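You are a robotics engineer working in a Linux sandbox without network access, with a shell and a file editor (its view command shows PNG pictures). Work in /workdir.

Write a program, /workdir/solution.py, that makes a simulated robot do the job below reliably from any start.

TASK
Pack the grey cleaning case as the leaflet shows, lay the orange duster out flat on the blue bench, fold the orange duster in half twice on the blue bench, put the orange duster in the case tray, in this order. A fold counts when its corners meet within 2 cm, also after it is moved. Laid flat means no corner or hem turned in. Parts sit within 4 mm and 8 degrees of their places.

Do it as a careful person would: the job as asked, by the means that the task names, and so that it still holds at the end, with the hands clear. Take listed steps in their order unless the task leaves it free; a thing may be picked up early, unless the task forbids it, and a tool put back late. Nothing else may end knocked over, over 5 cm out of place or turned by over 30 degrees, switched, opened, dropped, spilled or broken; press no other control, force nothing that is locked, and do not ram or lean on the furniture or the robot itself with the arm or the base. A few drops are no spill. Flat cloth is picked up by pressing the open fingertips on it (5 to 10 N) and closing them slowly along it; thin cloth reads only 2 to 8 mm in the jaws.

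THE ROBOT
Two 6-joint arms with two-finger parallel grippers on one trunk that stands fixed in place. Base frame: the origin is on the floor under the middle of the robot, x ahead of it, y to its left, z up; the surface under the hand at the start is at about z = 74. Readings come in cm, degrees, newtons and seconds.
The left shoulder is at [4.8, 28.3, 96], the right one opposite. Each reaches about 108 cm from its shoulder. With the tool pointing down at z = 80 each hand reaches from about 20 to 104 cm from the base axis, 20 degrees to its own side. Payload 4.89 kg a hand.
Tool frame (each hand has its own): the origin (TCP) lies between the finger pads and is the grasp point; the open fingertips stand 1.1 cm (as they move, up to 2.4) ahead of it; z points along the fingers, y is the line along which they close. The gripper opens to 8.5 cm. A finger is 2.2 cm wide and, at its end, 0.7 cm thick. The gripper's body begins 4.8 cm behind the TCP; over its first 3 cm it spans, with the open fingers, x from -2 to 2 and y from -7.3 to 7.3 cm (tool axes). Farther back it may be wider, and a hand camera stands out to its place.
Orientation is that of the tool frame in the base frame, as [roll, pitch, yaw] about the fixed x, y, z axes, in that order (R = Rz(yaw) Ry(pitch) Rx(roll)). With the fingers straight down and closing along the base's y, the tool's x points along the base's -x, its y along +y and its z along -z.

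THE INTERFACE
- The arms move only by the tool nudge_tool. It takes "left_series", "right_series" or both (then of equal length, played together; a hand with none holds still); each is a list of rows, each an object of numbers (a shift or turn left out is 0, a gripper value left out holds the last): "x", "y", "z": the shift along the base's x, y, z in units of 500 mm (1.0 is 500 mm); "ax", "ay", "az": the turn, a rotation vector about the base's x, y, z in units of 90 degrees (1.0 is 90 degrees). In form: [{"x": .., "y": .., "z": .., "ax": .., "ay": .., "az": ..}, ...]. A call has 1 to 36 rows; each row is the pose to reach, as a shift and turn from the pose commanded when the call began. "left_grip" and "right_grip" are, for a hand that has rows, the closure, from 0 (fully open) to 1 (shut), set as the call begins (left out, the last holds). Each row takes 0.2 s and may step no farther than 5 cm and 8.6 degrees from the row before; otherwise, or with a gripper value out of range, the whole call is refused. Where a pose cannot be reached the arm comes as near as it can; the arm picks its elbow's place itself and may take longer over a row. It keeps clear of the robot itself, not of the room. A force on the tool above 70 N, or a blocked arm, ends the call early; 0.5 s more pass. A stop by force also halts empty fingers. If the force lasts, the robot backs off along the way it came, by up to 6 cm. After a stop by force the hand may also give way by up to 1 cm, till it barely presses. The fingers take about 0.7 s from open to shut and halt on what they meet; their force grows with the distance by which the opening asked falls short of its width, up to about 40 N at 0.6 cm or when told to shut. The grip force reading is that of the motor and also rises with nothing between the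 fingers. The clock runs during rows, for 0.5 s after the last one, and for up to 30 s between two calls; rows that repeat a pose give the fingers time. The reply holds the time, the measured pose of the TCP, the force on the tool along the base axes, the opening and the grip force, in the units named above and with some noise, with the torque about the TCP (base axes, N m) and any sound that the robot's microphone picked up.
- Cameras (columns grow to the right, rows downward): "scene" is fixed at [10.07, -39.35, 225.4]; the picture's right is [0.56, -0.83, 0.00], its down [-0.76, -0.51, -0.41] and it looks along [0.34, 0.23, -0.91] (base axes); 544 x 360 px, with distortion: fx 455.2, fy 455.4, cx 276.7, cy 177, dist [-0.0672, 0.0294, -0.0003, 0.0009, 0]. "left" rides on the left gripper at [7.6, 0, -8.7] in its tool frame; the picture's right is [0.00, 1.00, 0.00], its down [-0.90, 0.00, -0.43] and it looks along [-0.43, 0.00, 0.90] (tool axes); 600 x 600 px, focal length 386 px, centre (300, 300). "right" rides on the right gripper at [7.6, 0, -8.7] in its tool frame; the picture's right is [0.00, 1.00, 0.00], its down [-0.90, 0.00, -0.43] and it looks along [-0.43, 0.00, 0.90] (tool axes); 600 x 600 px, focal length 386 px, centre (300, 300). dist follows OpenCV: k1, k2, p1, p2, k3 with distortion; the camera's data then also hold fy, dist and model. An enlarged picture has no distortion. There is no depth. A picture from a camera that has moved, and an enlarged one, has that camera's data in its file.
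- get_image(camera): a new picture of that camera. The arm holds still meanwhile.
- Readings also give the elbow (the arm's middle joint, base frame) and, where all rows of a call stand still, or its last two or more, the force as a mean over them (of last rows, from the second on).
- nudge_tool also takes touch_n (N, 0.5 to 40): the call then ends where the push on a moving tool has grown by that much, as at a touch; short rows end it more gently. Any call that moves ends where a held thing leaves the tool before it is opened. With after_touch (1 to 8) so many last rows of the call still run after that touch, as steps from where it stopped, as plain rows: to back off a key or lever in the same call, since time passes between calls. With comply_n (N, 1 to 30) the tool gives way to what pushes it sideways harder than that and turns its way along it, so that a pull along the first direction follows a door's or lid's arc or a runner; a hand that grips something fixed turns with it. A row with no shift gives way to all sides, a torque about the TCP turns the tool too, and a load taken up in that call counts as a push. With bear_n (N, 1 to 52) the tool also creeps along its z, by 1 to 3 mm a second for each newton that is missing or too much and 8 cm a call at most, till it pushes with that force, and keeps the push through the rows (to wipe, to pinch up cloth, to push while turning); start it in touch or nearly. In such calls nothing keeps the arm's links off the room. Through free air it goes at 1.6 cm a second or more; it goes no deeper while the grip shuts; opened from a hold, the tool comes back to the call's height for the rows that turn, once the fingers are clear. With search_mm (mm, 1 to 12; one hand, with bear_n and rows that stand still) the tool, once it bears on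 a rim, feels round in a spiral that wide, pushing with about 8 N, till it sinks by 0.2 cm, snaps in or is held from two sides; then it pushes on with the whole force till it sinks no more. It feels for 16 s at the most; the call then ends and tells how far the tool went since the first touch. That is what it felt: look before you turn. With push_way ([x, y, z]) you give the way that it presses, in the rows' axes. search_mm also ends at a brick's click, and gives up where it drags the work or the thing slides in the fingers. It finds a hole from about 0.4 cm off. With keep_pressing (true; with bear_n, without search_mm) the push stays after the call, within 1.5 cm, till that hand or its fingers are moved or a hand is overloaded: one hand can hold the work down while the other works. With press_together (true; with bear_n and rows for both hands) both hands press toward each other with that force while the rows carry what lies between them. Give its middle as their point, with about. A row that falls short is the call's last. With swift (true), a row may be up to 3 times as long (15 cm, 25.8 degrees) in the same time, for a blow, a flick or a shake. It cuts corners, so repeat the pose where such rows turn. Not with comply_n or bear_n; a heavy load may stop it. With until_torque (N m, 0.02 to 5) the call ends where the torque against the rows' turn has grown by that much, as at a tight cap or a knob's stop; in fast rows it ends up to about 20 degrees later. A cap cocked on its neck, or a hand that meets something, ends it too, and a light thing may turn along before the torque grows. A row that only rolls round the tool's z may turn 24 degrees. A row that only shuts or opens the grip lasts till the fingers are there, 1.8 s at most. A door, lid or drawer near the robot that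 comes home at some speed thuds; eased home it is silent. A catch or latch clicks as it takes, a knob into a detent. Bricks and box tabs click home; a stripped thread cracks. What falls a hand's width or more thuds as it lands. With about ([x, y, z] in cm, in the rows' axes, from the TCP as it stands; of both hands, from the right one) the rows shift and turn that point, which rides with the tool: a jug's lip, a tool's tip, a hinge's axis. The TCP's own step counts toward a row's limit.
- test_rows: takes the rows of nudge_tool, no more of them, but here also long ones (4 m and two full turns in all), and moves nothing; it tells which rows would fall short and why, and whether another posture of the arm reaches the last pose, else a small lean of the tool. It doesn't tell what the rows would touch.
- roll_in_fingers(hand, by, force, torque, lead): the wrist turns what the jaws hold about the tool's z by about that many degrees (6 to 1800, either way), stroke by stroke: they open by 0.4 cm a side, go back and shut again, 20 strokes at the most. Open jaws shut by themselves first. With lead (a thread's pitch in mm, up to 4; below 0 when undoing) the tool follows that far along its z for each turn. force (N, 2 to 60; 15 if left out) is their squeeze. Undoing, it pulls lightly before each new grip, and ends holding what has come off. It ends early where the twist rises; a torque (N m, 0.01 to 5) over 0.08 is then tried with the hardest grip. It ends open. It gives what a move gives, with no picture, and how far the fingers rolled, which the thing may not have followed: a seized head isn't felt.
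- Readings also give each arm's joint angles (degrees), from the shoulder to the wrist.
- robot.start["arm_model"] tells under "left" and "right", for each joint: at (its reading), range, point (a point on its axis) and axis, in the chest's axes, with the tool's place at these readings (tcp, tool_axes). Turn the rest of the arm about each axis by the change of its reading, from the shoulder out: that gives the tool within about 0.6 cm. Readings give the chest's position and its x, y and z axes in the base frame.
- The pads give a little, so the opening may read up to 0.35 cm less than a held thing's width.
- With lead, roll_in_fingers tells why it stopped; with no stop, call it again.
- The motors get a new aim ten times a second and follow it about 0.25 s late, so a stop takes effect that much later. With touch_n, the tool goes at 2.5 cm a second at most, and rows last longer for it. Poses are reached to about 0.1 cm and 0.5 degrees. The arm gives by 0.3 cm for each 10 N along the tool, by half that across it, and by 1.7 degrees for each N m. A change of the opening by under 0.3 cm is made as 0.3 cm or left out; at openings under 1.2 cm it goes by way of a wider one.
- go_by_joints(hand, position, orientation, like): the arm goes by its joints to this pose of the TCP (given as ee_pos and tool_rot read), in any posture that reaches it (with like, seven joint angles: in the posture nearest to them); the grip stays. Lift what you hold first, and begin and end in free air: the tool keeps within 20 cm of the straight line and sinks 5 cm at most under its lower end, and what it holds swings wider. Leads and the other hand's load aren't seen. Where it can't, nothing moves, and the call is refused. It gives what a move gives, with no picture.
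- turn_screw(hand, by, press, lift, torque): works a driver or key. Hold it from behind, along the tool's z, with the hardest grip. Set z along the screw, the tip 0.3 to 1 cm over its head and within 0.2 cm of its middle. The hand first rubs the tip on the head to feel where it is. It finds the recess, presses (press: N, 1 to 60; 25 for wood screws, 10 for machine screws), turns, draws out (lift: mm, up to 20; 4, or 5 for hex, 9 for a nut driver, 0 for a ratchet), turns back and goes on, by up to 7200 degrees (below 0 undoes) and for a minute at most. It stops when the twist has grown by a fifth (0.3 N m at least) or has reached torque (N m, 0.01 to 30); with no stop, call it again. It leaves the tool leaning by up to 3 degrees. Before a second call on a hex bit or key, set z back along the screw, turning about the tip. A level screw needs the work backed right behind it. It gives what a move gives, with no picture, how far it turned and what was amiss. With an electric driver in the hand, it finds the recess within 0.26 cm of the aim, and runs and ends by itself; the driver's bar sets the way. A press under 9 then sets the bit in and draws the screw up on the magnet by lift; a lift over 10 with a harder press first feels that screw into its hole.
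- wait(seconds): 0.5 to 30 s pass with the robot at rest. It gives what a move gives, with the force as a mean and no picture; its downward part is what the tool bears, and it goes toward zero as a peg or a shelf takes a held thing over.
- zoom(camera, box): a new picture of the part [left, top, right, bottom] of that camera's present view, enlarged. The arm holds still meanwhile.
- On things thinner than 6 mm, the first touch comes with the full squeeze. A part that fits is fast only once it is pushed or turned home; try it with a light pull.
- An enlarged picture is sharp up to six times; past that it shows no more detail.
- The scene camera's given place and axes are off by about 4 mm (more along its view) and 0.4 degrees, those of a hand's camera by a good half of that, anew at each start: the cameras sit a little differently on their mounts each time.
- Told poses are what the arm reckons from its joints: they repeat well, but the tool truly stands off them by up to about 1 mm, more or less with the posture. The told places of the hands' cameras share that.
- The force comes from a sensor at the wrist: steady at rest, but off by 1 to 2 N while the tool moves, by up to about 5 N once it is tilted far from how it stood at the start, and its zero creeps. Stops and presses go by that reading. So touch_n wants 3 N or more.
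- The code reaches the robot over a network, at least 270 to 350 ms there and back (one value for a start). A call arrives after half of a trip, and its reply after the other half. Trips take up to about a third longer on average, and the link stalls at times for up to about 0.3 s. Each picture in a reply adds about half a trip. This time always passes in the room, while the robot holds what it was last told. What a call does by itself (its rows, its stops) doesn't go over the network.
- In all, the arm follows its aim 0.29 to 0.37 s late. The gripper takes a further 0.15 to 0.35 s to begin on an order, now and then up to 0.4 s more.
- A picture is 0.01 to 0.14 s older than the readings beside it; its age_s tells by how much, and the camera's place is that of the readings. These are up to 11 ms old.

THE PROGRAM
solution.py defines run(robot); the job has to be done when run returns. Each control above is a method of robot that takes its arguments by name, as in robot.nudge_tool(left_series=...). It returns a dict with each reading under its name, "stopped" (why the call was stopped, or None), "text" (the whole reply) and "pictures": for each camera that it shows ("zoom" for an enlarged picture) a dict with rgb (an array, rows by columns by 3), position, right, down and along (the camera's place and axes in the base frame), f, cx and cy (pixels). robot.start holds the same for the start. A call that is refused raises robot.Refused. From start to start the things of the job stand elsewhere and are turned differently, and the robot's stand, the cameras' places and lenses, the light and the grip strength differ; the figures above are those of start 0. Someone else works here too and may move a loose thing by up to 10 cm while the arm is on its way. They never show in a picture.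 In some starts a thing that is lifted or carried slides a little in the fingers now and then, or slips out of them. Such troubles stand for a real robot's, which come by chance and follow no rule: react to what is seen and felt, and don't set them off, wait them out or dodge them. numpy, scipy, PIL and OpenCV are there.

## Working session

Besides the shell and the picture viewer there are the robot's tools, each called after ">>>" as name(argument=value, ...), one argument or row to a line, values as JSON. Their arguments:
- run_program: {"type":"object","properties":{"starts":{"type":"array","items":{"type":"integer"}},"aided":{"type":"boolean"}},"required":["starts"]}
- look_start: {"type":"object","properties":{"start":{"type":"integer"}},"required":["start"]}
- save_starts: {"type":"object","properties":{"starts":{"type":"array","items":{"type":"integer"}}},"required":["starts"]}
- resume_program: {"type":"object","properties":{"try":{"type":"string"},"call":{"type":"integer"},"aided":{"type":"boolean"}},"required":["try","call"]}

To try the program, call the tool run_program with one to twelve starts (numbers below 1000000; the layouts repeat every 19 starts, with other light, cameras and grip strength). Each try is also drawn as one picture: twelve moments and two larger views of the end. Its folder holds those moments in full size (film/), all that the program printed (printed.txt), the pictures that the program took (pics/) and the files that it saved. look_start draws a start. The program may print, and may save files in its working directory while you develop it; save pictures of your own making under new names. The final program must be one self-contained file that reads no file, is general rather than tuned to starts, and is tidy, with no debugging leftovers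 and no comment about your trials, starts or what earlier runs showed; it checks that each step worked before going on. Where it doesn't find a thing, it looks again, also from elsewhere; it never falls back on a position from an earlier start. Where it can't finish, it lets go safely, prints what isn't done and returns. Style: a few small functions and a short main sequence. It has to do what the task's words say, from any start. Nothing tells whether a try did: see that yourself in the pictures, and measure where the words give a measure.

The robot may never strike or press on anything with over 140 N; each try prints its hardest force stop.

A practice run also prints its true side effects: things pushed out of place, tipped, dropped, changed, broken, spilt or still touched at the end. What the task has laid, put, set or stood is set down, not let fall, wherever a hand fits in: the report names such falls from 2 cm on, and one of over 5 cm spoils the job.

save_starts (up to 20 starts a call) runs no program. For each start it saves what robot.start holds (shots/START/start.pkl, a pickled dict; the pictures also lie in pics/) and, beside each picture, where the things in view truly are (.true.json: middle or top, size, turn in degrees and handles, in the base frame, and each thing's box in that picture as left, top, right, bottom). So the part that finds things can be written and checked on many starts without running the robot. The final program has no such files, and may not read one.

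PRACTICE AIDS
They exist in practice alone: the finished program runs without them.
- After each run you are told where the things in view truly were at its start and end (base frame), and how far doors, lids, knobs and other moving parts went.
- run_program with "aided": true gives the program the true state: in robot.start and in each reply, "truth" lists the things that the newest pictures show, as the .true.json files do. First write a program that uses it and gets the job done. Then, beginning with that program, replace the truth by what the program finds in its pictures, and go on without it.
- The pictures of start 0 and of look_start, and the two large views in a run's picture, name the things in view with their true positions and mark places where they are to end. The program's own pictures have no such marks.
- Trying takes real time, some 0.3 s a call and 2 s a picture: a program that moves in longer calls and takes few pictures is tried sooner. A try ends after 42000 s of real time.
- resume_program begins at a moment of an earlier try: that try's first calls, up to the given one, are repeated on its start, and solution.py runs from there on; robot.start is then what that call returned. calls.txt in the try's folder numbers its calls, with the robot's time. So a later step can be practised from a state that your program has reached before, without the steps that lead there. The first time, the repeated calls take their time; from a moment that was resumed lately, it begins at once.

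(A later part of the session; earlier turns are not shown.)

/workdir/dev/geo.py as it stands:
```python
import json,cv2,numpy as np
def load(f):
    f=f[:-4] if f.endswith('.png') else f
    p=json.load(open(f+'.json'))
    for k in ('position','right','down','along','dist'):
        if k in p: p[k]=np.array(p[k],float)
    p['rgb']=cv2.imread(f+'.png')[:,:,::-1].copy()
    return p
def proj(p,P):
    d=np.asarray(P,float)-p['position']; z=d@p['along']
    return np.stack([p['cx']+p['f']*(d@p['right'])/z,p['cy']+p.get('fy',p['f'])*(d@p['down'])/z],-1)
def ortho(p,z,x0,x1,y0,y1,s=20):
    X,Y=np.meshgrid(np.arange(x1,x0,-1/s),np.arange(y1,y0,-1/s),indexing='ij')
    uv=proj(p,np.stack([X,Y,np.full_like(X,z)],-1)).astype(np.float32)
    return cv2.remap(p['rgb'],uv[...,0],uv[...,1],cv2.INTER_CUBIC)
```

```bash
cd /workdir; cat dev/p1_see.py
```

```text
# ---------------------------------------------------------------- the parts and the case

# sections: (from, to, radius, colours) up from the foot; mark: its telling colour and that colour's height;
# socket: its place along the row; hole: the socket's half widths; hold: the fingertips' height on it.
Part = namedtuple("Part", "name sections mark socket hole hold")
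CAN, TUBE, JAR, BRUSH, BOTTLE, VIAL = PARTS = (
    Part("contact cleaner can", ((0, 9.5, 2.25, (RED,)), (9.5, 12.45, 2.05, (RED,))),
         (RED, 8.0), 9.65, (2.35, 2.35), 7.5),
    Part("swab tube", ((0, 7.6, 1.25, (GREEN,)), (7.6, 8.8, 1.36, (WHITE,))),
         (GREEN, 3.8), 5.05, (1.35, 1.35), 6.2),
    Part("polish jar", ((0, 4.2, 2.0, (YELLOW,)), (4.2, 5.5, 2.08, (DARK, WHITE))),
         (YELLOW, 2.1), 0.7, (2.1, 2.1), 3.5),
    Part("dusting brush", ((0, 8.5, 0.65, (DARK,)), (8.5, 10.05, 0.6, (WHITE, DARK)), (10.05, 12.2, 0.5, (YELLOW,))),
         (YELLOW, 11.1), -3.3, (0.7, 0.9), 7.0),
    Part("spirit bottle", ((0, 5.7, 1.7, (WHITE,)), (5.7, 8.2, 0.9, (BLUE,))),
         (BLUE, 7.3), -6.9, (1.8, 1.8), 3.7),
    Part("dial oil vial", ((0, 5.1, 0.85, (BROWN, DARK, ORANGE)), (5.1, 7.8, 0.63, (DARK,))),
         (BROWN, 4.2), -10.6, (0.94, 0.94), 3.6),
)
CASE_SIZE, TRAY_SIZE = np.array([28.0, 25.0]), np.array([20.0, 24.2])
CASE_TOP, SOCKET_FLOOR, TRAY_FLOOR = BENCH_Z + 3.6, BENCH_Z + 0.55, BENCH_Z + 0.4
SOCKET_ROW, TRAY_MIDDLE = 10.3, -3.6

# Where a part is: the middle of its foot and the direction to its cap.
Place = namedtuple("Place", "foot axis")


def length(part):
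    return part.sections[-1][1]


def radius(part):
    return 0.8 if part is BRUSH else max(section[2] for section in part.sections)


def stands(place):
    return place.axis[2] > 0.7


def middle(part, place):
    return place.foot + place.axis * length(part) / 2


def solids(part, place, extra=0.0):
    """The rim points of each of the part's sections."""
    first = unit(np.cross(place.axis, [0.1, 0.2, 0.3]))
    rim = ring(24)[:, :2] @ np.array([first, np.cross(place.axis, first)])
    return [np.concatenate([place.foot + level * place.axis + (size + extra) * rim
                            for level in (low - extra, high + extra)]) for low, high, size, _ in part.sections]


def colour_worth(colours):
    """What each colour counts where a section of these colours should show."""
    worth = np.zeros(GREY + 1)
    worth[[BENCH, GREY]] = -0.4, 0.2 if DARK in colours else -0.6
    worth[list(colours)] = 1
    return worth


def likeness(view, part, place):
    """How well the picture shows the part there (up to 1), and how much of it is in view."""
    bodies = solids(part, place)
    outline = view.pixels(np.concatenate(bodies))
    halo = max(int(0.35 * view.focal / norm(view.position - place.foot)), 5)
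    low = np.maximum(outline.min(axis=0) - halo - 1, 0).astype(int)
    high = np.minimum(outline.max(axis=0) + halo + 2, view.colours.shape[::-1]).astype(int)
    if (high - low < 3).any():
        return 0.0, 0.0
    seen = view.colours[low[1]:high[1], low[0]:high[0]]
    drawn = np.zeros_like(seen)
    level = (view.position - place.foot) @ place.axis
    for index in np.argsort([-abs(level - (section[0] + section[1]) / 2) for section in part.sections]):
        view.fill(drawn, bodies[index], index + 2, low)
    fringe, around = (cv2.dilate(drawn, np.ones((2 * size + 1,) * 2, np.uint8)) > 0 for size in (1, halo))
    drawn[around & ~fringe] = 1
    counts = np.bincount((drawn * 11 + seen).ravel(), minlength=55).reshape(5, 11)[1:len(bodies) + 2]
    counts[:, UNSEEN] = 0
    areas = counts.sum(axis=1) + 1e-6
    right = np.array([row @ colour_worth(section[3]) for row, section in zip(counts[1:], part.sections)])
    weights = areas[1:] ** 0.5
    alone = counts[0, [BENCH, GREY]].sum() / areas[0]
    score = (right / areas[1:]) @ weights / weights.sum() * (0.15 + 0.85 * alone)
    return score, min(areas[1:].sum() / cv2.contourArea(cv2.convexHull(outline.astype(np.float32))), 1.0)


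def joint_likeness(views, part, place):
    scores, shares = np.transpose([likeness(view, part, place) for view in views])
    return scores @ shares / max(shares.sum(), 0.7)


def best_likeness(views, part, place):
    """The joint likeness, allowing each camera to be off by a few millimetres."""
    shifts = [Place(place.foot + [x, y, 0], place.axis) for x, y in product((-0.3, -0.15, 0, 0.15, 0.3), repeat=2)]
    scores, shares = np.transpose([max(likeness(view, part, shifted) for shifted in shifts) for view in views])
    return scores @ shares / max(shares.sum(), 0.7)


def fit_part(views, part, place, halvings, free=False):
    """Move a guessed place over the bench, or `free` in space, till it fits best; returns score and place."""
    centre = middle(part, place)

    def placed(values):
        axis = Rotation.from_rotvec(values[3:], degrees=True).apply(place.axis)
        return Place(centre + values[:3] - axis * length(part) / 2, axis)

    steps = [0.6, 0.6, 0.6 * free, 8 * free, 8 * free, 0 if stands(place) else 6]
    best, values = climb(lambda trial: joint_likeness(views, part, placed(trial)), np.zeros(6), steps, halvings)
    return best, placed(values)


def guesses(view, part, floor):
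    """For each patch of the part's telling colour, a list of standing places and one of lying places."""
    colour, level = part.mark
    blur = 0.3 * radius(part) * view.focal / (view.position[2] - floor)
    patch = cv2.GaussianBlur((view.colours == colour).astype(np.float32), (0, 0), blur) > 0.25
    for pixel in cv2.connectedComponentsWithStats(patch.astype(np.uint8))[3][1:]:
        yield [Place(at(view.on_level(pixel, floor + level + more), floor), UP) for more in (-1.5, 0, 1.5)]
        yield [Place(view.on_level(pixel, floor + radius(part)) - axis * level, axis) for axis in ring(36)]


def find_part(views, part, allowed, free=False):
    """The part's best fit (score, place) in these pictures; `allowed` tells where its middle may be."""
    fits = []
    for view, floor in product(views, (BENCH_Z, CASE_TOP)[:1 + free]):
        groups = [[place for place in group if allowed(middle(part, place))] for group in guesses(view, part, floor)]
        for group in list(filter(None, groups))[:24]:
            fits.append(fit_part(views, part, max(group, key=lambda place: likeness(view, part, place)[0]), 1))
    places = [fit_part(views, part, place, 3, free)[1] for _, place in sorted(fits, key=lambda fit: -fit[0])[:4]]
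    score, place = max(((best_likeness(views, part, place), place) for place in places),
                       key=lambda fit: fit[0], default=(0, None))
    log(f"find {part.name} {score:.2f}", place and np.round([*middle(part, place), *place.axis], 1))
    return score, place


def blank_out(view, part, place):
    """Hide a known part, so that it is not taken for another."""
    for body in solids(part, place, 0.3):
        view.fill(view.colours, body, UNSEEN)


def in_case(case, points):
    """Base-frame places of points given from the case's middle; case is (x, y, yaw)."""
    return turn("z", case[2]).apply(points) + at(case, 0)


def over_case(case, points, size=CASE_SIZE, centre=0.0):
    """Whether the points lie over the case, or over another rectangle of it."""
    local = (np.asarray(points)[..., :2] - case[:2]) @ turn("z", case[2]).as_matrix()[:2, :2]
    return (abs(local - [centre, 0]) < size / 2).all(axis=-1)


def seat(case, part):
    """The part's place in its socket."""
    return Place(in_case(case, [SOCKET_ROW, part.socket, SOCKET_FLOOR]), UP)


def socket_rims(parts):
    """Points on the sockets' rims, from the case's middle, and their outward directions."""
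    points, outward = [], []
    for part in parts:
        if part is BRUSH:
            normals = np.repeat(ring(4), 3, axis=0)
            offsets = normals * [*part.hole, 0] + np.cross(UP, normals) * np.tile([-0.35, 0, 0.35], 4)[:, None]
        else:
            normals = ring(40)
            offsets = normals * part.hole[0]
        points.append(offsets + [SOCKET_ROW, part.socket, CASE_TOP])
        outward.append(normals)
    return np.concatenate(points), np.concatenate(outward)


def rim_contrast(view, case, parts, width):
    """How much lighter the case is just outside the sockets' rims than just inside."""
    points, outward = socket_rims(parts)
    outer, inner = (view.sample(view.grey, in_case(case, points + sign * width * outward), 1) for sign in (1, -1))
    usable = (view.sample(view.colours, in_case(case, points + width * outward)) != UNSEEN) & (inner > 0)
    return float(np.mean(np.clip((outer - inner) / (outer + 5), -0.3, 0.3) * usable))


def rim_edges(view, case, parts):
    """Pixels at which the sockets' rims show, with the rim points they belong to."""
    points, outward = socket_rims(parts)
    steps = np.arange(-0.25, 0.251, 0.01)
    lines = in_case(case, (points[:, None] + steps[:, None] * outward[:, None]).reshape(-1, 3))
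    lines = lines.reshape(len(points), -1, 3)
    grey = view.sample(view.grey, lines, 1)
    rise = (grey[:, 10:] - grey[:, :-10]) / (grey[:, -8:].mean(axis=1, keepdims=True) + 5)
    peak = rise.max(axis=1, keepdims=True)
    weights = np.maximum(rise - 0.7 * peak, 0) + 1e-9
    offsets = weights @ steps[5:-5] / weights.sum(axis=1)
    good = (peak[:, 0] > 0.09) & (peak[:, 0] < 0.75) & (abs(offsets) < 0.17)
    good &= (view.sample(view.colours, lines) != UNSEEN).all(axis=1)
    return view.pixels(in_case(case, points + offsets[:, None] * outward))[good], points[good], outward[good]


def rim_errors(view, edges, case):
    pixels, points, outward = edges
    seen = view.on_level(pixels, CASE_TOP)
    return np.sum((seen - in_case(case, points)) * turn("z", case[2]).apply(outward), axis=1)


def fit_case(view, guess, parts, span=1.5):
    """The case's place from the rims of these parts' empty sockets, and the rims' contrast."""
    pivot = np.array([SOCKET_ROW, np.mean([part.socket for part in parts]), 0])
    start = in_case(guess, pivot)[:2]

    def placed(values):
        return np.array([*(values[:2] - turn("z", values[2]).apply(pivot)[:2]), values[2]])

    shifts = np.arange(-span, span + 0.01, 0.25)
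    grid = [np.array([*start, guess[2]]) + (x, y, 0) for x, y in product(shifts, shifts)]
    values = max(grid, key=lambda trial: rim_contrast(view, placed(trial), parts, 0.2))
    turning = 1.5 if len(parts) > 1 else 0
    for width in (0.2, 0.1):
        _, values = climb(lambda trial: rim_contrast(view, placed(trial), parts, width),
                          values, [width, width, turning], 2)
    for _ in range(2):
        edges = rim_edges(view, placed(values), parts)
        if len(edges[0]) < 8:
            return guess, 0.0
        values = least_squares(lambda trial: np.append(rim_errors(view, edges, placed(trial)),
                                                       0.03 * (trial[2] - guess[2])),
                               values, loss="soft_l1", f_scale=0.02).x
    return placed(values), rim_contrast(view, placed(values), parts, 0.1)


def calibrate(views, case):
    """The camera's true mounting and the case's place, from the sockets seen from several poses."""
    edges = [rim_edges(view, fit_case(view, case, PARTS)[0], PARTS) for view in views]

    def errors(values):
        for view in views:
            view.remount(values[:6])
        misses = np.concatenate([rim_errors(view, edge, values[6:]) for view, edge in zip(views, edges)])
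        return np.append(0.05 * np.arctan(misses / 0.05), 0.25 * values[:6])

    fit = least_squares(errors, [0] * 6 + [*case])
    log("calibration", np.round(fit.x, 3), np.std(fit.fun), np.mean(fit.fun), len(fit.fun))
    return fit.x[:6], fit.x[6:]


class Plan:
    """A grid of cells on a level plane, to lay pictures out as seen from above."""

    def __init__(self, low=(20, -85), high=(110, 80), cell=0.5):
        self.low, self.cell = np.array(low, float), cell
        self.cells = np.stack(np.meshgrid(*(np.arange(a, b, cell) for a, b in zip(low, high)), indexing="ij"), axis=-1)

    def points(self, z):
        return np.dstack([self.cells, np.full(self.cells.shape[:2], z)])

    def colours(self, views, z):
        return np.array([view.sample(view.colours, self.points(z)) for view in views])

    def value(self, image, points):
        index = np.clip(np.rint((np.asarray(points)[..., :2] - self.low) / self.cell), 0, np.array(image.shape) - 1)
        return image[tuple(np.moveaxis(index.astype(int), -1, 0))]

    def outline(self, points):
        """The cells inside the convex outline of these points."""
        index = np.rint((np.asarray(points)[:, :2] - self.low) / self.cell).astype(np.int32)
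        return cv2.fillConvexPoly(np.zeros(self.cells.shape[:2], np.uint8), cv2.convexHull(index[:, ::-1].copy()), 1) > 0

    def opened(self, mask, size):
        """The mask without what is narrower than size."""
        return cv2.morphologyEx(mask.astype(np.uint8), cv2.MORPH_OPEN, np.ones((int(size / self.cell) | 1,) * 2)) > 0

    def distance(self, mask):
        """How far each cell is from the mask."""
        return distance_transform_edt(~mask) * self.cell if mask.any() else np.full(mask.shape, 99.0)


def largest(mask):
    """The largest connected patch of the mask."""
    count, labels, stats, _ = cv2.connectedComponentsWithStats(mask.astype(np.uint8))
    return labels == 1 + np.argmax(stats[1:, cv2.CC_STAT_AREA]) if count > 1 else mask


def find_case(view):
    """The case's rough place from a picture that shows all of it, or None."""
    plan = Plan(cell=0.4)
    colours = plan.colours([view], CASE_TOP - 1)[0]
    offsets = Plan((-22, -22), (22.2, 22.2), plan.cell).cells
    fits = []
    for yaw in range(-40, 41, 2):
        inside, around = (over_case(np.array([0, 0, yaw]), offsets, CASE_SIZE + extra) for extra in (0.5, 4))
        seen, dark, seen_around, bare = (
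            cv2.filter2D(mask.astype(np.float32), -1, zone / zone.sum()) for mask, zone in (
                (colours != UNSEEN, inside), (np.isin(colours, (DARK, GREY)), inside),
                (colours != UNSEEN, around & ~inside), (colours == BENCH, around & ~inside)))
        merit = dark / np.maximum(seen, 0.85) * bare / np.maximum(seen_around, 0.7)
        fits.append((merit.max(), *plan.cells.reshape(-1, 2)[np.argmax(merit)], yaw))
    log("find case", np.round(max(fits), 2))
    return np.array(max(fits)[1:]) if max(fits)[0] > 0.55 else None


def mark_case(view, case):
    """Tell the case's plain grey from the darker things on it."""
    plain = (view.colours == DARK) & over_case(case, view.ground(CASE_TOP - 1), CASE_SIZE + 1)
    if plain.any():
        view.colours[plain & (view.grey > 0.68 * np.median(view.grey[plain]))] = GREY


class Survey:
    """The bench top, the loose parts on it and the room around them, from pictures taken high up."""

    def __init__(self, views, case, parts):
        self.plan = plan = Plan()
        self.case = case
        bare = (plan.colours(views, BENCH_Z) == BENCH).any(axis=0)
        top = plan.outline(plan.cells[largest(plan.opened(bare, 2.5)) | over_case(case, plan.cells, CASE_SIZE + 6)])
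        self.inside = plan.distance(~top) - plan.distance(top)
        self.taken = plan.opened((self.inside > 1) & ~bare & ~over_case(case, plan.cells, CASE_SIZE + 4), 1.5)
        self.walls = over_case(case, plan.cells) & ~over_case(case, plan.cells, TRAY_SIZE - 0.6, TRAY_MIDDLE)
        self.places = {part: seat(case, part) for part in PARTS if part not in parts}
        for view in views:
            self.tidy(view, None)
        for part in parts:
            score, place = find_part(views, part, lambda point: plan.value(self.inside, point) > -1.5)
            if score > 0.43:
                self.places[part] = place
                for view in views:
                    blank_out(view, part, place)

    def tidy(self, view, wanted):
        """Hide in a picture the room beyond the bench, the duster and the known parts but the wanted one."""
        beyond = self.plan.value(self.inside, view.ground(BENCH_Z)) < 0.8
        view.colours[beyond & np.isin(view.colours, (DARK, BROWN, WHITE, ORANGE))] = UNSEEN
        kernel = np.ones((int(view.focal / (view.position[2] - BENCH_Z)) * 2 + 1,) * 2, np.uint8)
        duster = cv2.dilate(cv2.erode((view.colours == ORANGE).astype(np.uint8), kernel), kernel, iterations=2)
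        view.colours[(duster > 0) & np.isin(view.colours, (ORANGE, BROWN))] = BENCH
        mark_case(view, self.case)
        for part in self.places.keys() - {wanted}:
            blank_out(view, part, self.places[part])
        return view

    def footprint(self, part):
        return self.plan.outline(np.concatenate(solids(part, self.places[part])))

    def room(self, part, low=False):
        """How far each cell is from the things other than this part; `low` counts the case's walls too."""
        taken = self.taken & (self.plan.distance(self.footprint(part)) > 1.5) | self.walls & low
        for other in self.places.keys() - {part}:
            taken |= self.footprint(other)
        return self.plan.distance(taken)
```

```bash
cd /workdir; cat dev/p2_pack.py; cat dev/devlog.py; cat dev/x1.py
```

```text
# ---------------------------------------------------------------- packing

TRAVEL_Z = 91.0
LOOKOUT_Z = 116.0
HOVER = 2.7
YAW_RANGE = {"left": (-150, 110), "right": (-110, 150)}
# Lookouts of the left and the right hand, from the case's middle.
SURVEY_SPOTS = (((-8, 66), (-6, 18)), ((2, 46), (4, 4)), ((-18, 80), (-14, 34)), ((16, 74), (12, 36)))


def parked(hand, case):
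    return (at([46, 50], LOOKOUT_Z) if hand == "left" else in_case(case, [-5, -3, LOOKOUT_Z])), tool()


def withdraw(rig):
    """Draw low hands back along their fingers, to above everything on the bench."""
    for hand in HANDS:
        position, rotation = rig.pose(hand)
        if position[2] < TRAVEL_Z + 5:
            back = position - rotation.apply([0, 0, 9])
            rig.go(hand, (back, rotation), (at(back, max(back[2], TRAVEL_Z + 8)), rotation))


def locate_case(rig, empty):
    """Look for the case from above with the right hand; the sockets of these parts are empty."""
    for spot in ((48, -36), (58, -30), (44, -44), (54, -20)):
        rig.go("right", (at(spot, LOOKOUT_Z), tool()), settle=1)
        view = rig.look("right")
        case = find_case(view)
        if case is not None:
            return fit_case(view, case, empty)[0] if empty else case
    raise Failed("the case is not in sight")


def calibrate_on_case(rig, case):
    """Measure the right camera's mounting on the empty sockets; returns the case's refined place."""
    views = []
    for yaw, offset in ((-70, (0, -3, 20)), (0, (2, 0, 14)), (90, (0, 8, 22)), (90, (-6, 4, 12))):
        pose = in_case(case, np.add([SOCKET_ROW, 0, CASE_TOP], offset)), tool(case[2] + yaw)
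        rig.go("right", pose, settle=1)
        views.append(rig.look_at("right", in_case(case, socket_rims(PARTS)[0]), 45))
    rig.mount["right"], case = calibrate(views, case)
    return case


def survey(rig, case, parts, first):
    """Look over the bench with both hands, from more places until the first of the parts is found."""
    views = []
    withdraw(rig)
    for spots in np.roll(SURVEY_SPOTS, -first, axis=0):
        rig.move({hand: [(at(case[:2] + spot, LOOKOUT_Z), tool())] for hand, spot in zip(HANDS, spots)},
                 gaps=dict.fromkeys(HANDS, OPEN), settle=1)
        views += [rig.look(hand) for hand in HANDS]
        found = find_case(views[-1]) if spots[1][1] < 20 else None
        if found is not None and norm(found[:2] - case[:2]) > 2:
            case = locate_case(rig, parts)
        seen = Survey(deepcopy(views), case, parts)
        if parts[0] in seen.places:
            return seen
    raise Failed(f"the {parts[0].name} is not in sight")


def grasp_pose(part, place, yaw, along):
    """The tool pose that takes a standing part by its top, or a lying one `along` from its foot."""
    if stands(place):
        rotation, tips = swing(UP, place.axis) * tool(yaw), place.foot + part.hold * place.axis
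    else:
        flat = bearing(place.axis)
        rotation = swing(heading(flat), place.axis) * tool(yaw + wrap(flat - yaw, 180))
        tips = place.foot + along * place.axis + rotation.apply([0, 0, min(radius(part) - 0.25, 1.2)])
    return tips - rotation.apply([0, 0, tip_length(2 * radius(part))]), rotation


def overhead(point, yaw):
    """The tool pose that has the camera straight above the point."""
    return at(point + 7.6 * heading(yaw), TRAVEL_Z), tool(yaw)


def choose_grasp(seen, hand, part, options):
    """Of these (yaw, along), the first within reach that leaves the fingers room, or None."""
    place, ranked = seen.places[part], []
    room = seen.room(part, low=not stands(place))
    for rank, (yaw, along) in enumerate(options):
        position, rotation = grasp_pose(part, place, yaw, along)
        span = radius(part) + np.array([0.8, 1.5, 3.0, 4.5])
        gaps = seen.plan.value(room, position + np.outer([span, -span], rotation.apply([0, 1, 0]))).reshape(2, 4)
        if (YAW_RANGE[hand][0] < yaw < YAW_RANGE[hand][1] and reaches(hand, position, rotation)
                and reaches(hand, *overhead(middle(part, place), yaw)) and gaps[:, :2].min() > 0.6):
            ranked.append((min(gaps.min(), 3.0) - 0.02 * rank, yaw, along))
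    return max(ranked)[1:] if ranked else None


def free_spot(seen, part):
    """A clear spot on the bench near the case that both hands reach."""
    room = np.minimum(seen.room(part, low=True), seen.inside + 2) * ~over_case(seen.case, seen.plan.cells)
    spots = seen.plan.points(BENCH_Z)[::4, ::4].reshape(-1, 3)
    merit = np.minimum(room[::4, ::4].ravel(), 10) - 0.1 * norm(spots - in_case(seen.case, [0, 22, BENCH_Z]))
    return next(spot for spot in spots[np.argsort(-merit)]
                if all(reaches(hand, spot + 3 * UP, tool()) for hand in HANDS))


def holds_part(rig, hand):
    return hand in rig.held and 0.7 < rig.gap(hand) < 5


def hold(rig, hand, part, place):
    """Shut the fingers on a part at this place, and note how it sits in them."""
    rig.grip({hand: 0}, rows=2)
    position, rotation = rig.pose(hand)
    rig.held[hand] = Place(rotation.inv().apply(place.foot - position), rotation.inv().apply(place.axis))
    log("gripped", rig.gap(hand), rig.state[f"{hand}_gripper_force"])
    if not holds_part(rig, hand):
        raise Failed(f"the {hand} hand missed the {part.name}")


def held_place(rig, hand):
    position, rotation = rig.pose(hand)
    return Place(position + rotation.apply(rig.held[hand].foot), rotation.apply(rig.held[hand].axis))


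def with_foot_at(rig, hand, foot, rotation):
    """The tool pose that brings the held part's foot there."""
    return foot - rotation.apply(rig.held[hand].foot), rotation


def carry(rig, hand, part, *feet, rotation=None, **options):
    """Take the held part's foot through these points."""
    rotation = rig.rotation(hand) if rotation is None else rotation
    stopped = rig.go(hand, *(with_foot_at(rig, hand, foot, rotation) for foot in feet), **options)
    if not holds_part(rig, hand) or stopped and "touch_n" not in options:
        raise Failed(f"the {part.name} did not get where it was carried")


def transport(rig, hand, part, seen, feet, rotation):
    """Lift the held part and take its foot through these points, as low as the way allows."""
    start = held_place(rig, hand)
    way = np.linspace(start.foot, feet[0], 40)
    clear = seen.plan.value(seen.room(part), way).min() > (5.5 if stands(start) else 12)
    over_the_case = over_case(seen.case, way, CASE_SIZE + 8).any()
    level = max(feet[0][2], BENCH_Z + (4 if clear else 11) + 3 * over_the_case)
    poses = [with_foot_at(rig, hand, at(start.foot, level), rig.rotation(hand))]
    poses += [with_foot_at(rig, hand, foot, rotation) for foot in (at(feet[0], level), *feet)]
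    if rig.go(hand, *poses, settle=1) or not holds_part(rig, hand):
        raise Failed(f"the {part.name} did not get where it was carried")


def release(rig, hand, part):
    rig.grip({hand: 2 * radius(part) + 1.6}, rows=2)
    del rig.held[hand]
    rig.shift(hand, rig.rotation(hand).apply([0, 0, -10]))


def set_down(rig, hand, part, seen):
    """Put the held part on a clear spot; a lying part ends with its top toward the right."""
    spot, axis = free_spot(seen, part), rig.held[hand].axis
    if axis[2] > -0.7:
        rotation = tool(90 * np.sign(axis[0]))
        spot = spot + radius(part) * UP - rotation.apply(axis) * length(part) / 2
    else:
        rotation = tool(30, 60) if part is BRUSH else tool()
    transport(rig, hand, part, seen, [spot + HOVER * UP], rotation)
    carry(rig, hand, part, spot - 0.8 * UP, touch_n=3.5)
    release(rig, hand, part)


def take(rig, hand, part, seen, grasp):
    """Look closely at the part and grip it where it rests."""
    place = seen.places[part]
    position, rotation = overhead(middle(part, place), grasp[0])
    rig.move({hand: [(position + 10 * UP, rotation), (position, rotation)],
              OTHER[hand]: [parked(OTHER[hand], seen.case)] * 2}, settle=1)
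    view = seen.tidy(rig.look_at(hand, np.concatenate(solids(part, place)), 45), part)
    score, place = fit_part([view], part, place, 6)
    log(f"close look {part.name} {score:.2f}", np.round([*middle(part, place), bearing(place.axis)], 2))
    if score < 0.4:
        raise Failed(f"the {part.name} is no longer where it was")
    position, rotation = grasp_pose(part, place, *grasp)
    depth = length(part) - part.hold if stands(place) else 2 * radius(part)
    clear = position - rotation.apply([0, 0, depth + 1])
    rig.go(hand, (at(clear, max(clear[2], TRAVEL_Z - 2)), rotation), (clear, rotation),
           gap=2 * radius(part) + 1.8, settle=2)
    if rig.go(hand, (position, rotation), touch_n=4) and norm(rig.position(hand) - position) > 0.9:
        raise Failed(f"something is in the way at the {part.name}")
    hold(rig, hand, part, place)
    if part is BRUSH and not stands(place) and rig.gap(hand) > 1.4:
        hold(rig, hand, part, Place(place.foot - 0.2 * UP, place.axis))


def inspect(rig, hand, part, seen):
    """Find the part's place in space from two close pictures, as it may lean or lie on something."""
    centre, views = middle(part, seen.places[part]), []
    rig.go(OTHER[hand], parked(OTHER[hand], seen.case))
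    for offset in ([-10, 0, 7], [0, 8 * np.sign(-centre[1]), 7]):
        position, rotation = overhead(centre, 0)
        rig.go(hand, (position + offset, rotation), settle=1)
        views.append(seen.tidy(rig.look(hand), part))
    score, place = find_part(views, part, lambda point: norm(point - centre) < 12, free=True)
    if score < 0.35:
        raise Failed(f"the {part.name} is no longer where it was")
    if place.axis[2] > 0.99 or abs(place.axis[2]) < 0.12:
        axis = UP if stands(place) else heading(bearing(place.axis))
        place = Place(middle(part, place) - axis * length(part) / 2, axis)
    seen.places[part] = place


def drag_clear(rig, hand, part, seen):
    """Draw a lying part away from what it lies against, with the fingertips on it."""
    place = seen.places[part]
    top = middle(part, place) + (radius(part) + tip_length(0)) * UP
    across = unit(np.cross(UP, place.axis))
    way = max((across, -across), key=lambda way: seen.plan.value(seen.room(part, low=True), top + 2.5 * way))
    rotation = tool(wrap(bearing(across), 180))
    rig.go(hand, (at(top, TRAVEL_Z + 4), rotation), (top + 2 * UP, rotation), gap=0)
    rig.go(hand, (top - UP, rotation), touch_n=3)
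    rig.shift(hand, 4 * way, speed=4, bear_n=3)


def relay(rig, part, seen):
    """Move the part to where it can be taken better."""
    place = seen.places[part]
    if stands(place):
        options = [(yaw, 0) for yaw in sorted(range(-90, 91, 15), key=abs)]
    else:
        options = [(wrap(bearing(place.axis) + flip), length(part) * share)
                   for share in (0.45, 0.3, 0.6, 0.15, 0.7) for flip in (0, 180)]
    for hand in HANDS:
        grasp = choose_grasp(seen, hand, part, options)
        if grasp:
            take(rig, hand, part, seen, grasp)
            return set_down(rig, hand, part, seen)
    if stands(place):
        raise Failed(f"the {part.name} is out of reach")
    drag_clear(rig, nearer_hand(middle(part, place)), part, seen)


def nearer_hand(point):
    return "left" if point[1] > 0 else "right"


def hand_over(rig, part, seen):
    """Pass a part that the left hand took lying to the right hand, which takes it by its top."""
    foot = free_spot(seen, part) + [0, 4, 11]
    transport(rig, "left", part, seen, [foot], tool(-90))
    axis, rotation = tool(90, 45).apply(-UP), tool(90, 45)
    rig.move({"left": [with_foot_at(rig, "left", foot, tool(-90, 45))],
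              "right": [(foot + (length(part) + 8) * axis, rotation)]}, gaps={"right": 2 * radius(part) + 2.4})
    if not holds_part(rig, "left"):
        raise Failed(f"the {part.name} slipped out of the left hand")
    place = held_place(rig, "left")
    position = place.foot + place.axis * (part.hold + tip_length(2 * radius(part)))
    rig.go("right", (position + (length(part) - part.hold + 1) * axis, rotation), settle=1)
    if rig.go("right", (position, rotation), touch_n=5):
        raise Failed(f"the {part.name} sits askew in the left hand")
    hold(rig, "right", part, place)
    release(rig, "left", part)
    foot = held_place(rig, "right").foot
    rig.move({"left": [parked("left", seen.case)], "right": [with_foot_at(rig, "right", foot, tool(90))]})


def check_hold(rig, view, part):
    """Correct how the part sits in the right hand, if the picture shows that it has slid."""
    place, rotation = held_place(rig, "right"), rig.rotation("right")

    def slid(values):
        return Place(place.foot + rotation.apply([values[0], 0, values[1]]), place.axis)

    def score(values):
        return likeness(view, part, slid(values))[0]

    start = max(product((-0.5, 0, 0.5), (0, 0.7, 1.4, 2.1)), key=score)
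    best, values = climb(score, start, [0.25, 0.35], 4)
    log(f"in hand {score([0, 0]):.2f} -> {best:.2f}", np.round(values, 2), "true",
        truth(part.name) and np.round(rotation.inv().apply(truth(part.name)["centre"] - middle(part, place)), 2),
        truth(part.name) and truth(part.name)["tilt"])
    if best > score([0, 0]) + 0.08:
        rig.held["right"] = Place(rig.held["right"].foot + [values[0], 0, values[1]], rig.held["right"].axis)
    blank_out(view, part, slid(values))


def insert(rig, part, seen):
    """Carry the part over its socket, look again and seat it; returns the case's place."""
    case = seen.case
    yaw = 0 if part is BRUSH and rig.gap("right") > 1.4 else 90
    way = [(SOCKET_ROW - 7, 18), (SOCKET_ROW - 7, part.socket), (SOCKET_ROW, part.socket)]
    way = way[int(over_case(case, held_place(rig, "right").foot)):]
    transport(rig, "right", part, seen, [in_case(case, [*point, CASE_TOP + HOVER]) for point in way],
              tool(yaw + case[2]))
    view = seen.tidy(rig.look("right"), part)
    check_hold(rig, view, part)
    case, contrast = fit_case(view, case, PARTS[PARTS.index(part):][:3])
    log("case", np.round(case, 2), round(contrast, 2), truth("grey cleaning case") and truth("grey cleaning case")["centre"])
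    foot = seat(case, part).foot
    carry(rig, "right", part, at(foot, CASE_TOP + HOVER - 0.4), rotation=tool(yaw + case[2]), settle=1)
    carry(rig, "right", part, foot - 0.8 * UP, rotation=tool(yaw + case[2]), touch_n=4)
    short = held_place(rig, "right").foot[2] - SOCKET_FLOOR
    log("lowered", np.round(held_place(rig, "right").foot - foot, 2), rig.state["right_force"])
    if short > 1.5:
        rig.grip({"right": 0}, rows=3, bear_n=8, search_mm=6)
        log("searched", np.round(held_place(rig, "right").foot - foot, 2))
        if held_place(rig, "right").foot[2] - SOCKET_FLOOR > max(2.0, short - 2.0):
            raise Failed(f"the {part.name} did not go into its socket")
    release(rig, "right", part)
    view = seen.tidy(rig.look("right"), part)
    log("seated", *(f"{best_likeness([view], part, Place(foot + more * UP, UP)):.2f}" for more in (0, 3)))
    return case


def pack_part(rig, part, seen, careful):
    """One step toward packing the part; returns the case's place once the part is in."""
    if careful or over_case(seen.case, middle(part, seen.places[part]), CASE_SIZE + 4):
        inspect(rig, nearer_hand(seen.places[part].foot), part, seen)
    place = seen.places[part]
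    if stands(place):
        hand, options = "right", [(yaw, 0) for yaw in sorted(range(-45, 140, 15), key=lambda yaw: abs(yaw - 85))]
    else:
        hand, options = "left", [(bearing(place.axis), along) for along in (2.5, 1.5, 3.5) if along < part.hold - 1.9]
    grasp = choose_grasp(seen, hand, part, options)
    log("grasp", hand, grasp)
    if grasp is None:
        return relay(rig, part, seen)
    take(rig, hand, part, seen, grasp)
    if hand == "left":
        hand_over(rig, part, seen)
    return insert(rig, part, seen)


def put_back(rig, part, seen):
    """After a failed step: set down the part, if a hand still holds it."""
    for hand in ("right", "left"):
        if holds_part(rig, hand):
            try:
                set_down(rig, hand, part, seen)
            except Failed:
                pass
    rig.held.clear()


def pack(rig):
    """Put the parts in their sockets in the leaflet's order; returns the case's place."""
    case = calibrate_on_case(rig, locate_case(rig, PARTS))
    for index, part in enumerate(PARTS):
        failures = 0
        for _ in range(12):
            seen = survey(rig, case, PARTS[index:], failures // 2)
            try:
                packed = pack_part(rig, part, seen, failures % 3 == 2)
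            except Failed as failure:
                log("FAILED:", failure, rig.gap("left"), rig.gap("right"))
                put_back(rig, part, seen)
                packed, failures = None, failures + 1
            case = seen.case if packed is None else packed
            if packed is not None:
                break
        else:
            raise Failed(f"the {part.name} is not packed")
    return case

# ---- development only
import time as _time, json as _json
np.set_printoptions(suppress=True, linewidth=200)
_LOG = {"robot": None, "clock": 0, "truth": {}, "t0": _time.time(), "n": 0, "file": None}
def log(*a):
    if _LOG["file"] is None: _LOG["file"] = open("log.txt", "w")
    print(f"[{_LOG['clock']:.0f}s #{_LOG['n']} r{_time.time()-_LOG['t0']:.0f}]", *a, file=_LOG["file"], flush=True)
def truth(name): return _LOG["truth"].get(name)
class Spy:
    def __init__(s, robot):
        s._r = robot; s.start = robot.start; s.Refused = robot.Refused; s._note(robot.start)
    def _note(s, r):
        _LOG["clock"] = r.get("clock", _LOG["clock"])
        for t in r.get("truth", []): _LOG["truth"][t["name"]] = t
        if r.get("truth"):
            with open("truth.jsonl", "a") as f: f.write(_json.dumps([_LOG["n"], r["truth"]]) + "\n")
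        if r.get("stopped") and "as much as was asked" not in r["stopped"]: log("STOP", r["stopped"].split(";")[0][:200])
        if "text" in r and _LOG["n"]:
            with open("texts.txt", "a") as f: f.write(f"#{_LOG['n']} " + r["text"] + "\n")
        return r
    def __getattr__(s, name):
        f = getattr(s._r, name)
        def call(**kw):
            _LOG["n"] += 1
            return s._note(f(**kw))
        return call

def cloth_truth(tag):
    t = truth("orange duster")
    c = np.array(t["own_corners"])
    log(tag, c.tolist(), "open", t["lies_open"], "top", t["top_z"], "sides", np.round(norm(c - np.roll(c, 1, 0)), 1), "diag", np.round(norm(c[:2] - c[2:]), 1))
    return c


def see_duster(rig, centre, case):
    rig.move({"left": [(at(centre + [-4, 0, 0], 120), tool())], "right": [parked("right", case)]}, gaps=dict.fromkeys(HANDS, OPEN), speed=24)
    view = rig.look("left")
    plan = Plan(cell=0.25)
    mask = largest(plan.opened(plan.colours([view], BENCH_Z + 0.3)[0] == ORANGE, 0.7))
    contour = max(cv2.findContours(mask.astype(np.uint8), cv2.RETR_EXTERNAL, cv2.CHAIN_APPROX_NONE)[0], key=len)[:, 0]
    log("area", mask.sum() / 16)
    return plan.points(BENCH_Z)[contour[:, 1], contour[:, 0]], plan.points(BENCH_Z)[mask].mean(axis=0)


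def pinch(rig, spots, gap=4.0):
    pose = lambda z: {h: [(at(p, z + tip_length(gap)), tool(y))] for h, (p, y) in spots.items()}
    rig.move({h: pose(86)[h] + pose(76)[h] for h in spots}, gaps=dict.fromkeys(spots, gap), speed=24)
    rig.move(pose(74.5), touch_n=8)
    rig.play({h: [rig.pose(h)] * 3 for h in spots}, bear_n=7)
    log("pressed", [(round(rig.position(h)[2] - tip_length(gap), 2), rig.state[h + "_force"][2]) for h in spots])
    rig.grip(dict.fromkeys(spots, 0), rows=3, bear_n=7)
    log("pinched", [(rig.gap(h), round(rig.position(h)[2] - 2.4, 2)) for h in spots])


def unpinch(rig, hands):
    rig.play({h: [rig.pose(h)] * 2 for h in hands}, bear_n=3)
    rig.grip(dict.fromkeys(hands, 4.5), rows=2)
    rig.move({h: [(rig.position(h) + 12 * UP, rig.rotation(h))] for h in hands})


def closing_yaw(direction, prefer=0):
    return prefer + wrap(bearing(direction) - 90 - prefer, 180)


def cloth_test(rig, case):
    near = case[0] - 17.5
    home = np.array([near + 20, max(case[1] + 40, 5), BENCH_Z])
    withdraw(rig)
    outline, centre = see_duster(rig, np.array([near + 28, case[1] + 63, BENCH_Z]), case)
    cloth_truth("heap")
    tip = outline[np.argmax(norm(outline - centre))]
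    inward = unit(centre - tip)
    log("tip", tip)
    pinch(rig, {"left": (tip + 2.8 * inward, closing_yaw(inward))})
    rig.go("left", (at(centre, 100), rig.rotation("left")), (at(home + [0, 20, 0], 120), tool()), settle=3)
    rig.look("left")
    c = cloth_truth("hanging")
    side = norm(c[:2] - c[2:]).max() / 1.41
    drop = rig.position("left")[2] - c[:, 2].min()
    rig.go("left", (at(home + [0, 14, 0], 74 + drop - 3), tool()), (at(home + [0, -18, 0], 77.5), tool()))
    unpinch(rig, ["left"])
    for _ in range(2):
        outline, centre = see_duster(rig, home, case)
        c = cloth_truth("laid")
        shown = [norm((outline - k)[:, :2]).min() for k in c]
        log("corner to outline", np.round(shown, 1))
        i = min(range(4), key=lambda i: shown[i] + shown[i - 1] + 0.05 * abs(c[i, 0] - c[i - 1, 0]))
        pair = sorted((c[i], c[i - 1]), key=lambda p: -p[1])
        spots = {}
        for h, p in zip(HANDS, pair):
            close = outline[norm((outline - p)[:, :2]) < 5]
            inward = unit(at(close.mean(axis=0) - p, 0) if len(close) and norm((close.mean(axis=0) - p)[:2]) > 0.8 else at(centre - p, 0))
            spots[h] = p + 2.8 * inward, closing_yaw(inward, 45 * SIDE[h])
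        log("pair", i, spots)
        pinch(rig, spots)
        half = (side - 5) / 2
        at_x = lambda x, z: {h: (np.array([x, home[1] + SIDE[h] * half, z]), tool(45 * SIDE[h])) for h in HANDS}
        rig.move({h: [(rig.position(h) + 12 * UP, rig.rotation(h)), at_x(home[0] + 14, 74 + side + 6)[h]] for h in HANDS}, settle=2)
        rig.robot.get_image(camera="scene")
        cloth_truth("spread")
        log("forces", rig.state["left_force"], rig.state["right_force"], rig.gap("left"), rig.gap("right"))
        rig.move({h: [at_x(home[0] + 9, 74 + side - 2)[h], at_x(home[0] - 14, 77.2)[h]] for h in HANDS}, speed=15)
        unpinch(rig, HANDS)
    see_duster(rig, home, case)
    cloth_truth("end")


def run(robot):
    rig = Rig(Spy(robot))
    try:
        case = pack(rig)
        print("packed", _LOG["clock"])
        cloth_test(rig, case)
    except Failed as failure:
        print("not done:", failure)
```

```bash
cd /workdir; grep -E "^\[" runs/006_start6/log.txt | grep -vE "find |grasp|calib" | cut -c1-330 | tail -48; ls runs/006_start6 runs/006_start6/film; ls runs/006_start6/pics | tail -12; cat dev/mont.py; cat dev/data.py; cat dev/offline.py
```

```text
[433s #159 r473] case [ 68.53 -33.72  -1.09] 0.21 [68.5, -33.8, 75.8]
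[439s #161 r479] lowered [-0.03 -0.01  0.02] [-0.4, -1.2, 0.6]
[443s #164 r483] seated 0.30 0.23
[457s #170 r497] close look dusting brush 0.86 [ 69.2   27.92  74.8  -85.69]
[465s #173 r503] gripped 1.19 20.1
[480s #178 r521] gripped 1.19 19.7
[493s #183 r536] in hand 0.45 -> 0.94 [0.5  2.01] true [-0.02  0.   -0.31] 0
[493s #183 r536] case [ 68.59 -33.69  -1.33] 0.26 [68.5, -33.8, 75.8]
[498s #185 r542] lowered [-0.01 -0.    0.77] [0.2, -0.3, 1.2]
[502s #188 r547] seated 0.42 0.32
[514s #193 r559] close look spirit bottle 0.96 [58.35 20.28 78.1   0.  ]
[522s #196 r566] gripped 3.33 19.9
[528s #198 r574] in hand 0.31 -> 0.38 [0.   1.79] true [ 0.08 -0.01 -0.06] 0
[528s #198 r574] case [ 68.61 -33.7   -1.31] 0.15 [68.5, -33.8, 75.8]
[534s #200 r580] lowered [-0.01 -0.02  0.06] [-0.1, -0.5, 1.2]
[538s #203 r585] seated 0.23 0.21
[551s #209 r599] close look dial oil vial 0.72 [63.12  1.78 77.9   0.  ]
[559s #212 r605] gripped 1.68 20.0
[564s #214 r612] in hand 0.00 -> 0.74 [0.5  1.22] true [ 0.08 -0.   -0.02] 1
[564s #214 r612] case [ 68.61 -33.7   -1.31] 0.0 [68.5, -33.8, 75.8]
[569s #216 r617] lowered [ 0.   -0.01  1.79] [-0.5, -0.1, 1.7]
[582s #217 r638] STOP stopped in row 3 (right hand): it sank and bears again, or is held from two sides
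[582s #217 r638] searched [-0.12 -0.51 -1.32]
[586s #220 r644] seated 0.56 0.34
[592s #223 r649] area 194.8125
[592s #223 r649] heap [[73.8, 33.9, 74.1], [78.8, 23.9, 74.1], [74.2, 30.8, 76.8], [86.4, 45.2, 74.1]] open 0.23 top 80.8 sides [16.9 11.2  8.7 19.1] diag [ 4.1 22.6]
[592s #223 r649] tip [74.75 24.25 74.  ]
[599s #226 r672] pressed [(np.float64(74.58), 6.0)]
[602s #227 r686] pinched [(0.35, np.float64(74.48))]
[606s #229 r719] hanging [[74.6, 26.5, 98.5], [72.4, 24.1, 119.9], [78.7, 28.5, 94.1], [65.3, 27.1, 85.3]] open 0.14 top 119.9 sides [16.2 21.6 26.9 16.1] diag [ 6.3 35.4]
[620s #235 r774] area 441.8125
[620s #235 r774] laid [[77.3, 6.3, 74.3], [72.4, -16.1, 77.0], [83.1, 9.2, 74.1], [58.6, 13.7, 74.2]] open 0.52 top 77.1 sides [20.1 23.1 27.6 24.9] diag [ 6.5 33. ]
[620s #235 r774] corner to outline [3.2 0.6 0.7 0.2]
[620s #235 r774] pair 2 {'left': (array([80.86,  7.52, 74.1 ]), 126.8698976458441), 'right': (array([ 72.9586718 , -13.35630071,  77.        ]), -11.509221338208974)}
[629s #238 r794] pressed [(np.float64(74.12), 9.7), (np.float64(74.14), 9.2)]
[632s #239 r816] pinched [(0.24, np.float64(74.1)), (0.77, np.float64(74.17))]
[636s #241 r851] spread [[86.4, -5.6, 81.9], [82.1, -6.4, 100.5], [85.3, 15.8, 101.6], [86.2, 16.7, 77.1]] open 0.14 top 103.3 sides [22.8 19.1 22.5 24.5] diag [29.1 33.1]
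[636s #241 r851] forces [-0.1, -6.3, -0.8] [-0.5, 5.7, 0.0] 0.21 0.28
[650s #247 r922] area 568.1875
[650s #247 r922] laid [[71.9, -11.6, 74.1], [56.2, -7.7, 75.7], [60.5, 16.8, 74.5], [79.9, 16.8, 74.1]] open 0.67 top 77.1 sides [29.5 16.3 24.9 19.4] diag [30.6 34.1]
[650s #247 r922] corner to outline [0.5 0.1 1.7 0.9]
[650s #247 r922] pair 1 {'left': (array([57.31039104, -5.1295853 , 75.7       ]), -23.3638164116593), 'right': (array([70.6589875 , -9.09004224, 74.1       ]), 26.30943116713911)}
[657s #250 r928] pressed [(np.float64(84.65), -0.2), (np.float64(84.26), 0.1)]
[660s #251 r930] pinched [(0.0, np.float64(83.74)), (0.0, np.float64(83.27))]
[664s #253 r934] spread [[71.9, -11.6, 74.1], [56.2, -7.7, 75.7], [60.5, 16.8, 74.5], [79.9, 16.8, 74.1]] open 0.67 top 77.1 sides [29.5 16.3 24.9 19.4] diag [30.6 34.1]
[664s #253 r934] forces [-0.6, 0.1, -0.7] [-0.3, -0.8, -0.1] 0.0 0.0
[677s #259 r969] area 599.375
[677s #259 r969] end [[71.5, -11.7, 74.1], [56.6, -8.3, 75.0], [58.0, 19.0, 74.5], [78.9, 17.0, 74.1]] open 0.7 top 76.8 sides [29.6 15.3 27.3 21. ] diag [33.5 33.7]
runs/006_start6:
calls.txt
film
film.png
log.txt
pics
printed.txt
solution.py
texts.txt
truth.jsonl

runs/006_start6/film:
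00_0s.png
01_32s.png
02_59s.png
03_102s.png
04_133s.png
05_182s.png
06_228s.png
07_287s.png
08_367s.png
09_457s.png
10_582s.png
11_678s.png
268_left.json
268_left.png
275_left.json
275_left.png
281_scene.json
281_scene.png
287_left.json
287_left.png
293_scene.json
293_scene.png
299_left.json
299_left.png
import sys,glob,cv2,numpy as np,os
def mont(files,out,cols=3,size=500):
    ims=[]
    for f in files:
        im=cv2.imread(f); s=size/max(im.shape[:2]); im=cv2.resize(im,None,fx=s,fy=s,interpolation=cv2.INTER_AREA)
        cv2.putText(im,os.path.basename(f)[:-4],(4,16),0,0.55,(0,255,255),2); ims.append(im)
    H=max(i.shape[0] for i in ims)
    ims=[cv2.copyMakeBorder(i,0,H-i.shape[0],0,size-i.shape[1],0) for i in ims]
    while len(ims)%cols: ims.append(np.zeros_like(ims[0]))
    cv2.imwrite(out,np.vstack([np.hstack(ims[i:i+cols]) for i in range(0,len(ims),cols)]))
if __name__=='__main__':
    mont(sys.argv[4:],'/workdir/view/'+sys.argv[1]+'.png',int(sys.argv[2]),int(sys.argv[3]))
import json,glob,os,re,numpy as np
def pictures(run):
    """[(call number, path without ext, camera kind)] of a try"""
    calls=[l.split() for l in open(run+'/calls.txt') if l[0].isdigit()]
    ns=[int(c[0]) for c in calls if c[3] in('get_image','zoom')]
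    fs=[f[:-4] for f in sorted(glob.glob(run+'/pics/*.png'),key=lambda f:int(os.path.basename(f).split('_')[0])) if not os.path.basename(f).startswith('000')]
    return [(n,f,f.split('_')[-1]) for n,f in zip(ns,fs)]
def truths(run):
    out={};cur={}
    for l in open(run+'/truth.jsonl'):
        n,ts=json.loads(l)
        cur=dict(cur); cur.update({t['name']:dict(t,n=n) for t in ts}); out[n]=cur
    return out
def truth_at(T,n): return T[max(k for k in T if k<=n)]
def pic(run,n): return [f for k,f,c in pictures(run) if k==n][0]
import json,pickle,glob,time,re,sys,os
def build(*names):
    g={'log':lambda *a:print(*a) if os.environ.get('V') else None}
    for n in names: exec(compile(open('/workdir/dev/'+n).read(),n,'exec'),g)
    return g
globals().update(build(*[n for n in ('p0_core.py','p1_see.py','p2_pack.py','p3_cloth.py') if os.path.exists('/workdir/dev/'+n)]))
from geo import load
PAL=np.array([(0,0,0),(200,160,120),(0,0,255),(0,200,0),(0,230,230),(255,255,255),(255,0,0),(80,80,80),(20,70,140),(0,140,255),(150,150,150)],np.uint8)
class Fake:
    def __init__(s,start): s.start=start
def view_of(path,gap=8.5,tint=None,mount=None,cam=None):
    p=load(path)
    d=os.path.dirname(path)
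    ax=np.array([p['right'],p['down'],p['along']])
    T=np.array([[0,1,0],[-0.902,0,-0.431],[-0.431,0,0.902]])
    R=Rotation.from_matrix(ax.T@T); pos=p['position']-R.apply([7.6,0,-8.7])
    cam=cam or ('left' if 'left' in os.path.basename(path) else 'right')
    rig=Rig.__new__(Rig); rig.state={'h_ee_pos':pos,'h_tool_rot':R.as_euler('xyz',degrees=True),'h_finger_gap':gap}
    if tint is None: tint=bench_tint(load(d+f'/000_{cam}')['rgb'])
    return View(p,tint,np.zeros(6) if mount is None else mount,rig.hulls('h'))
```

```bash
cd /workdir; P=runs/006_start6/pics; python3 dev/mont.py a 3 520 $P/268_left.png $P/275_left.png $P/281_scene.png $P/287_left.png $P/293_scene.png $P/299_left.png; ls $P | tail -20; grep -A12 -E "^#(249|250) " runs/006_start6/texts.txt | cut -c1-260 | head -40
```

```text
247_zoom.json
247_zoom.png
252_right.json
252_right.png
259_right.json
259_right.png
262_left.json
262_left.png
268_left.json
268_left.png
275_left.json
275_left.png
281_scene.json
281_scene.png
287_left.json
287_left.png
293_scene.json
293_scene.png
299_left.json
299_left.png
#249 clock: 655.7
left_ee_pos: [57.36, -5.08, 87.73]
left_tool_rot: [-179.9, 0.3, 156.7]
left_force: [-0.9, 0.5, 0.2]
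left_wrist_torque: [-0.1, -0.13, 0.01]
left_finger_gap: 3.95
left_gripper_force: 0.0
left_joint angles: [31.4, 34.4, 0.0, 84.8, 119.5, 89.9, 8.1]
left_elbow: [26.1, 28.91, 131.11]
left hand out of reach, approached as far as the arm can: row 1 (row 1: the arm would meet the other arm; short by 0.9 cm and 0.0 degrees)
right_ee_pos: [70.6, -9.57, 87.38]
right_tool_rot: [-179.9, 0.1, -154.0]
right_force: [-0.3, -0.4, 0.3]
--
#250 clock: 657.4
left_ee_pos: [57.34, -5.08, 86.9]
left_tool_rot: [-179.9, 0.2, 156.7]
left_force: [0.1, 0.6, -0.2]
left_mean force: [-0.08, 0.61, 0.17]
left_wrist_torque: [-0.11, 0.01, 0.0]
left_finger_gap: 3.95
left_gripper_force: 0.1
left_joint angles: [31.4, 35.0, 0.0, 85.2, 120.5, 89.9, 8.1]
left_elbow: [26.38, 28.73, 130.8]
right_ee_pos: [70.52, -9.64, 86.51]
right_tool_rot: [-179.9, 0.1, -154.0]
right_force: [-0.7, -0.4, 0.1]
```

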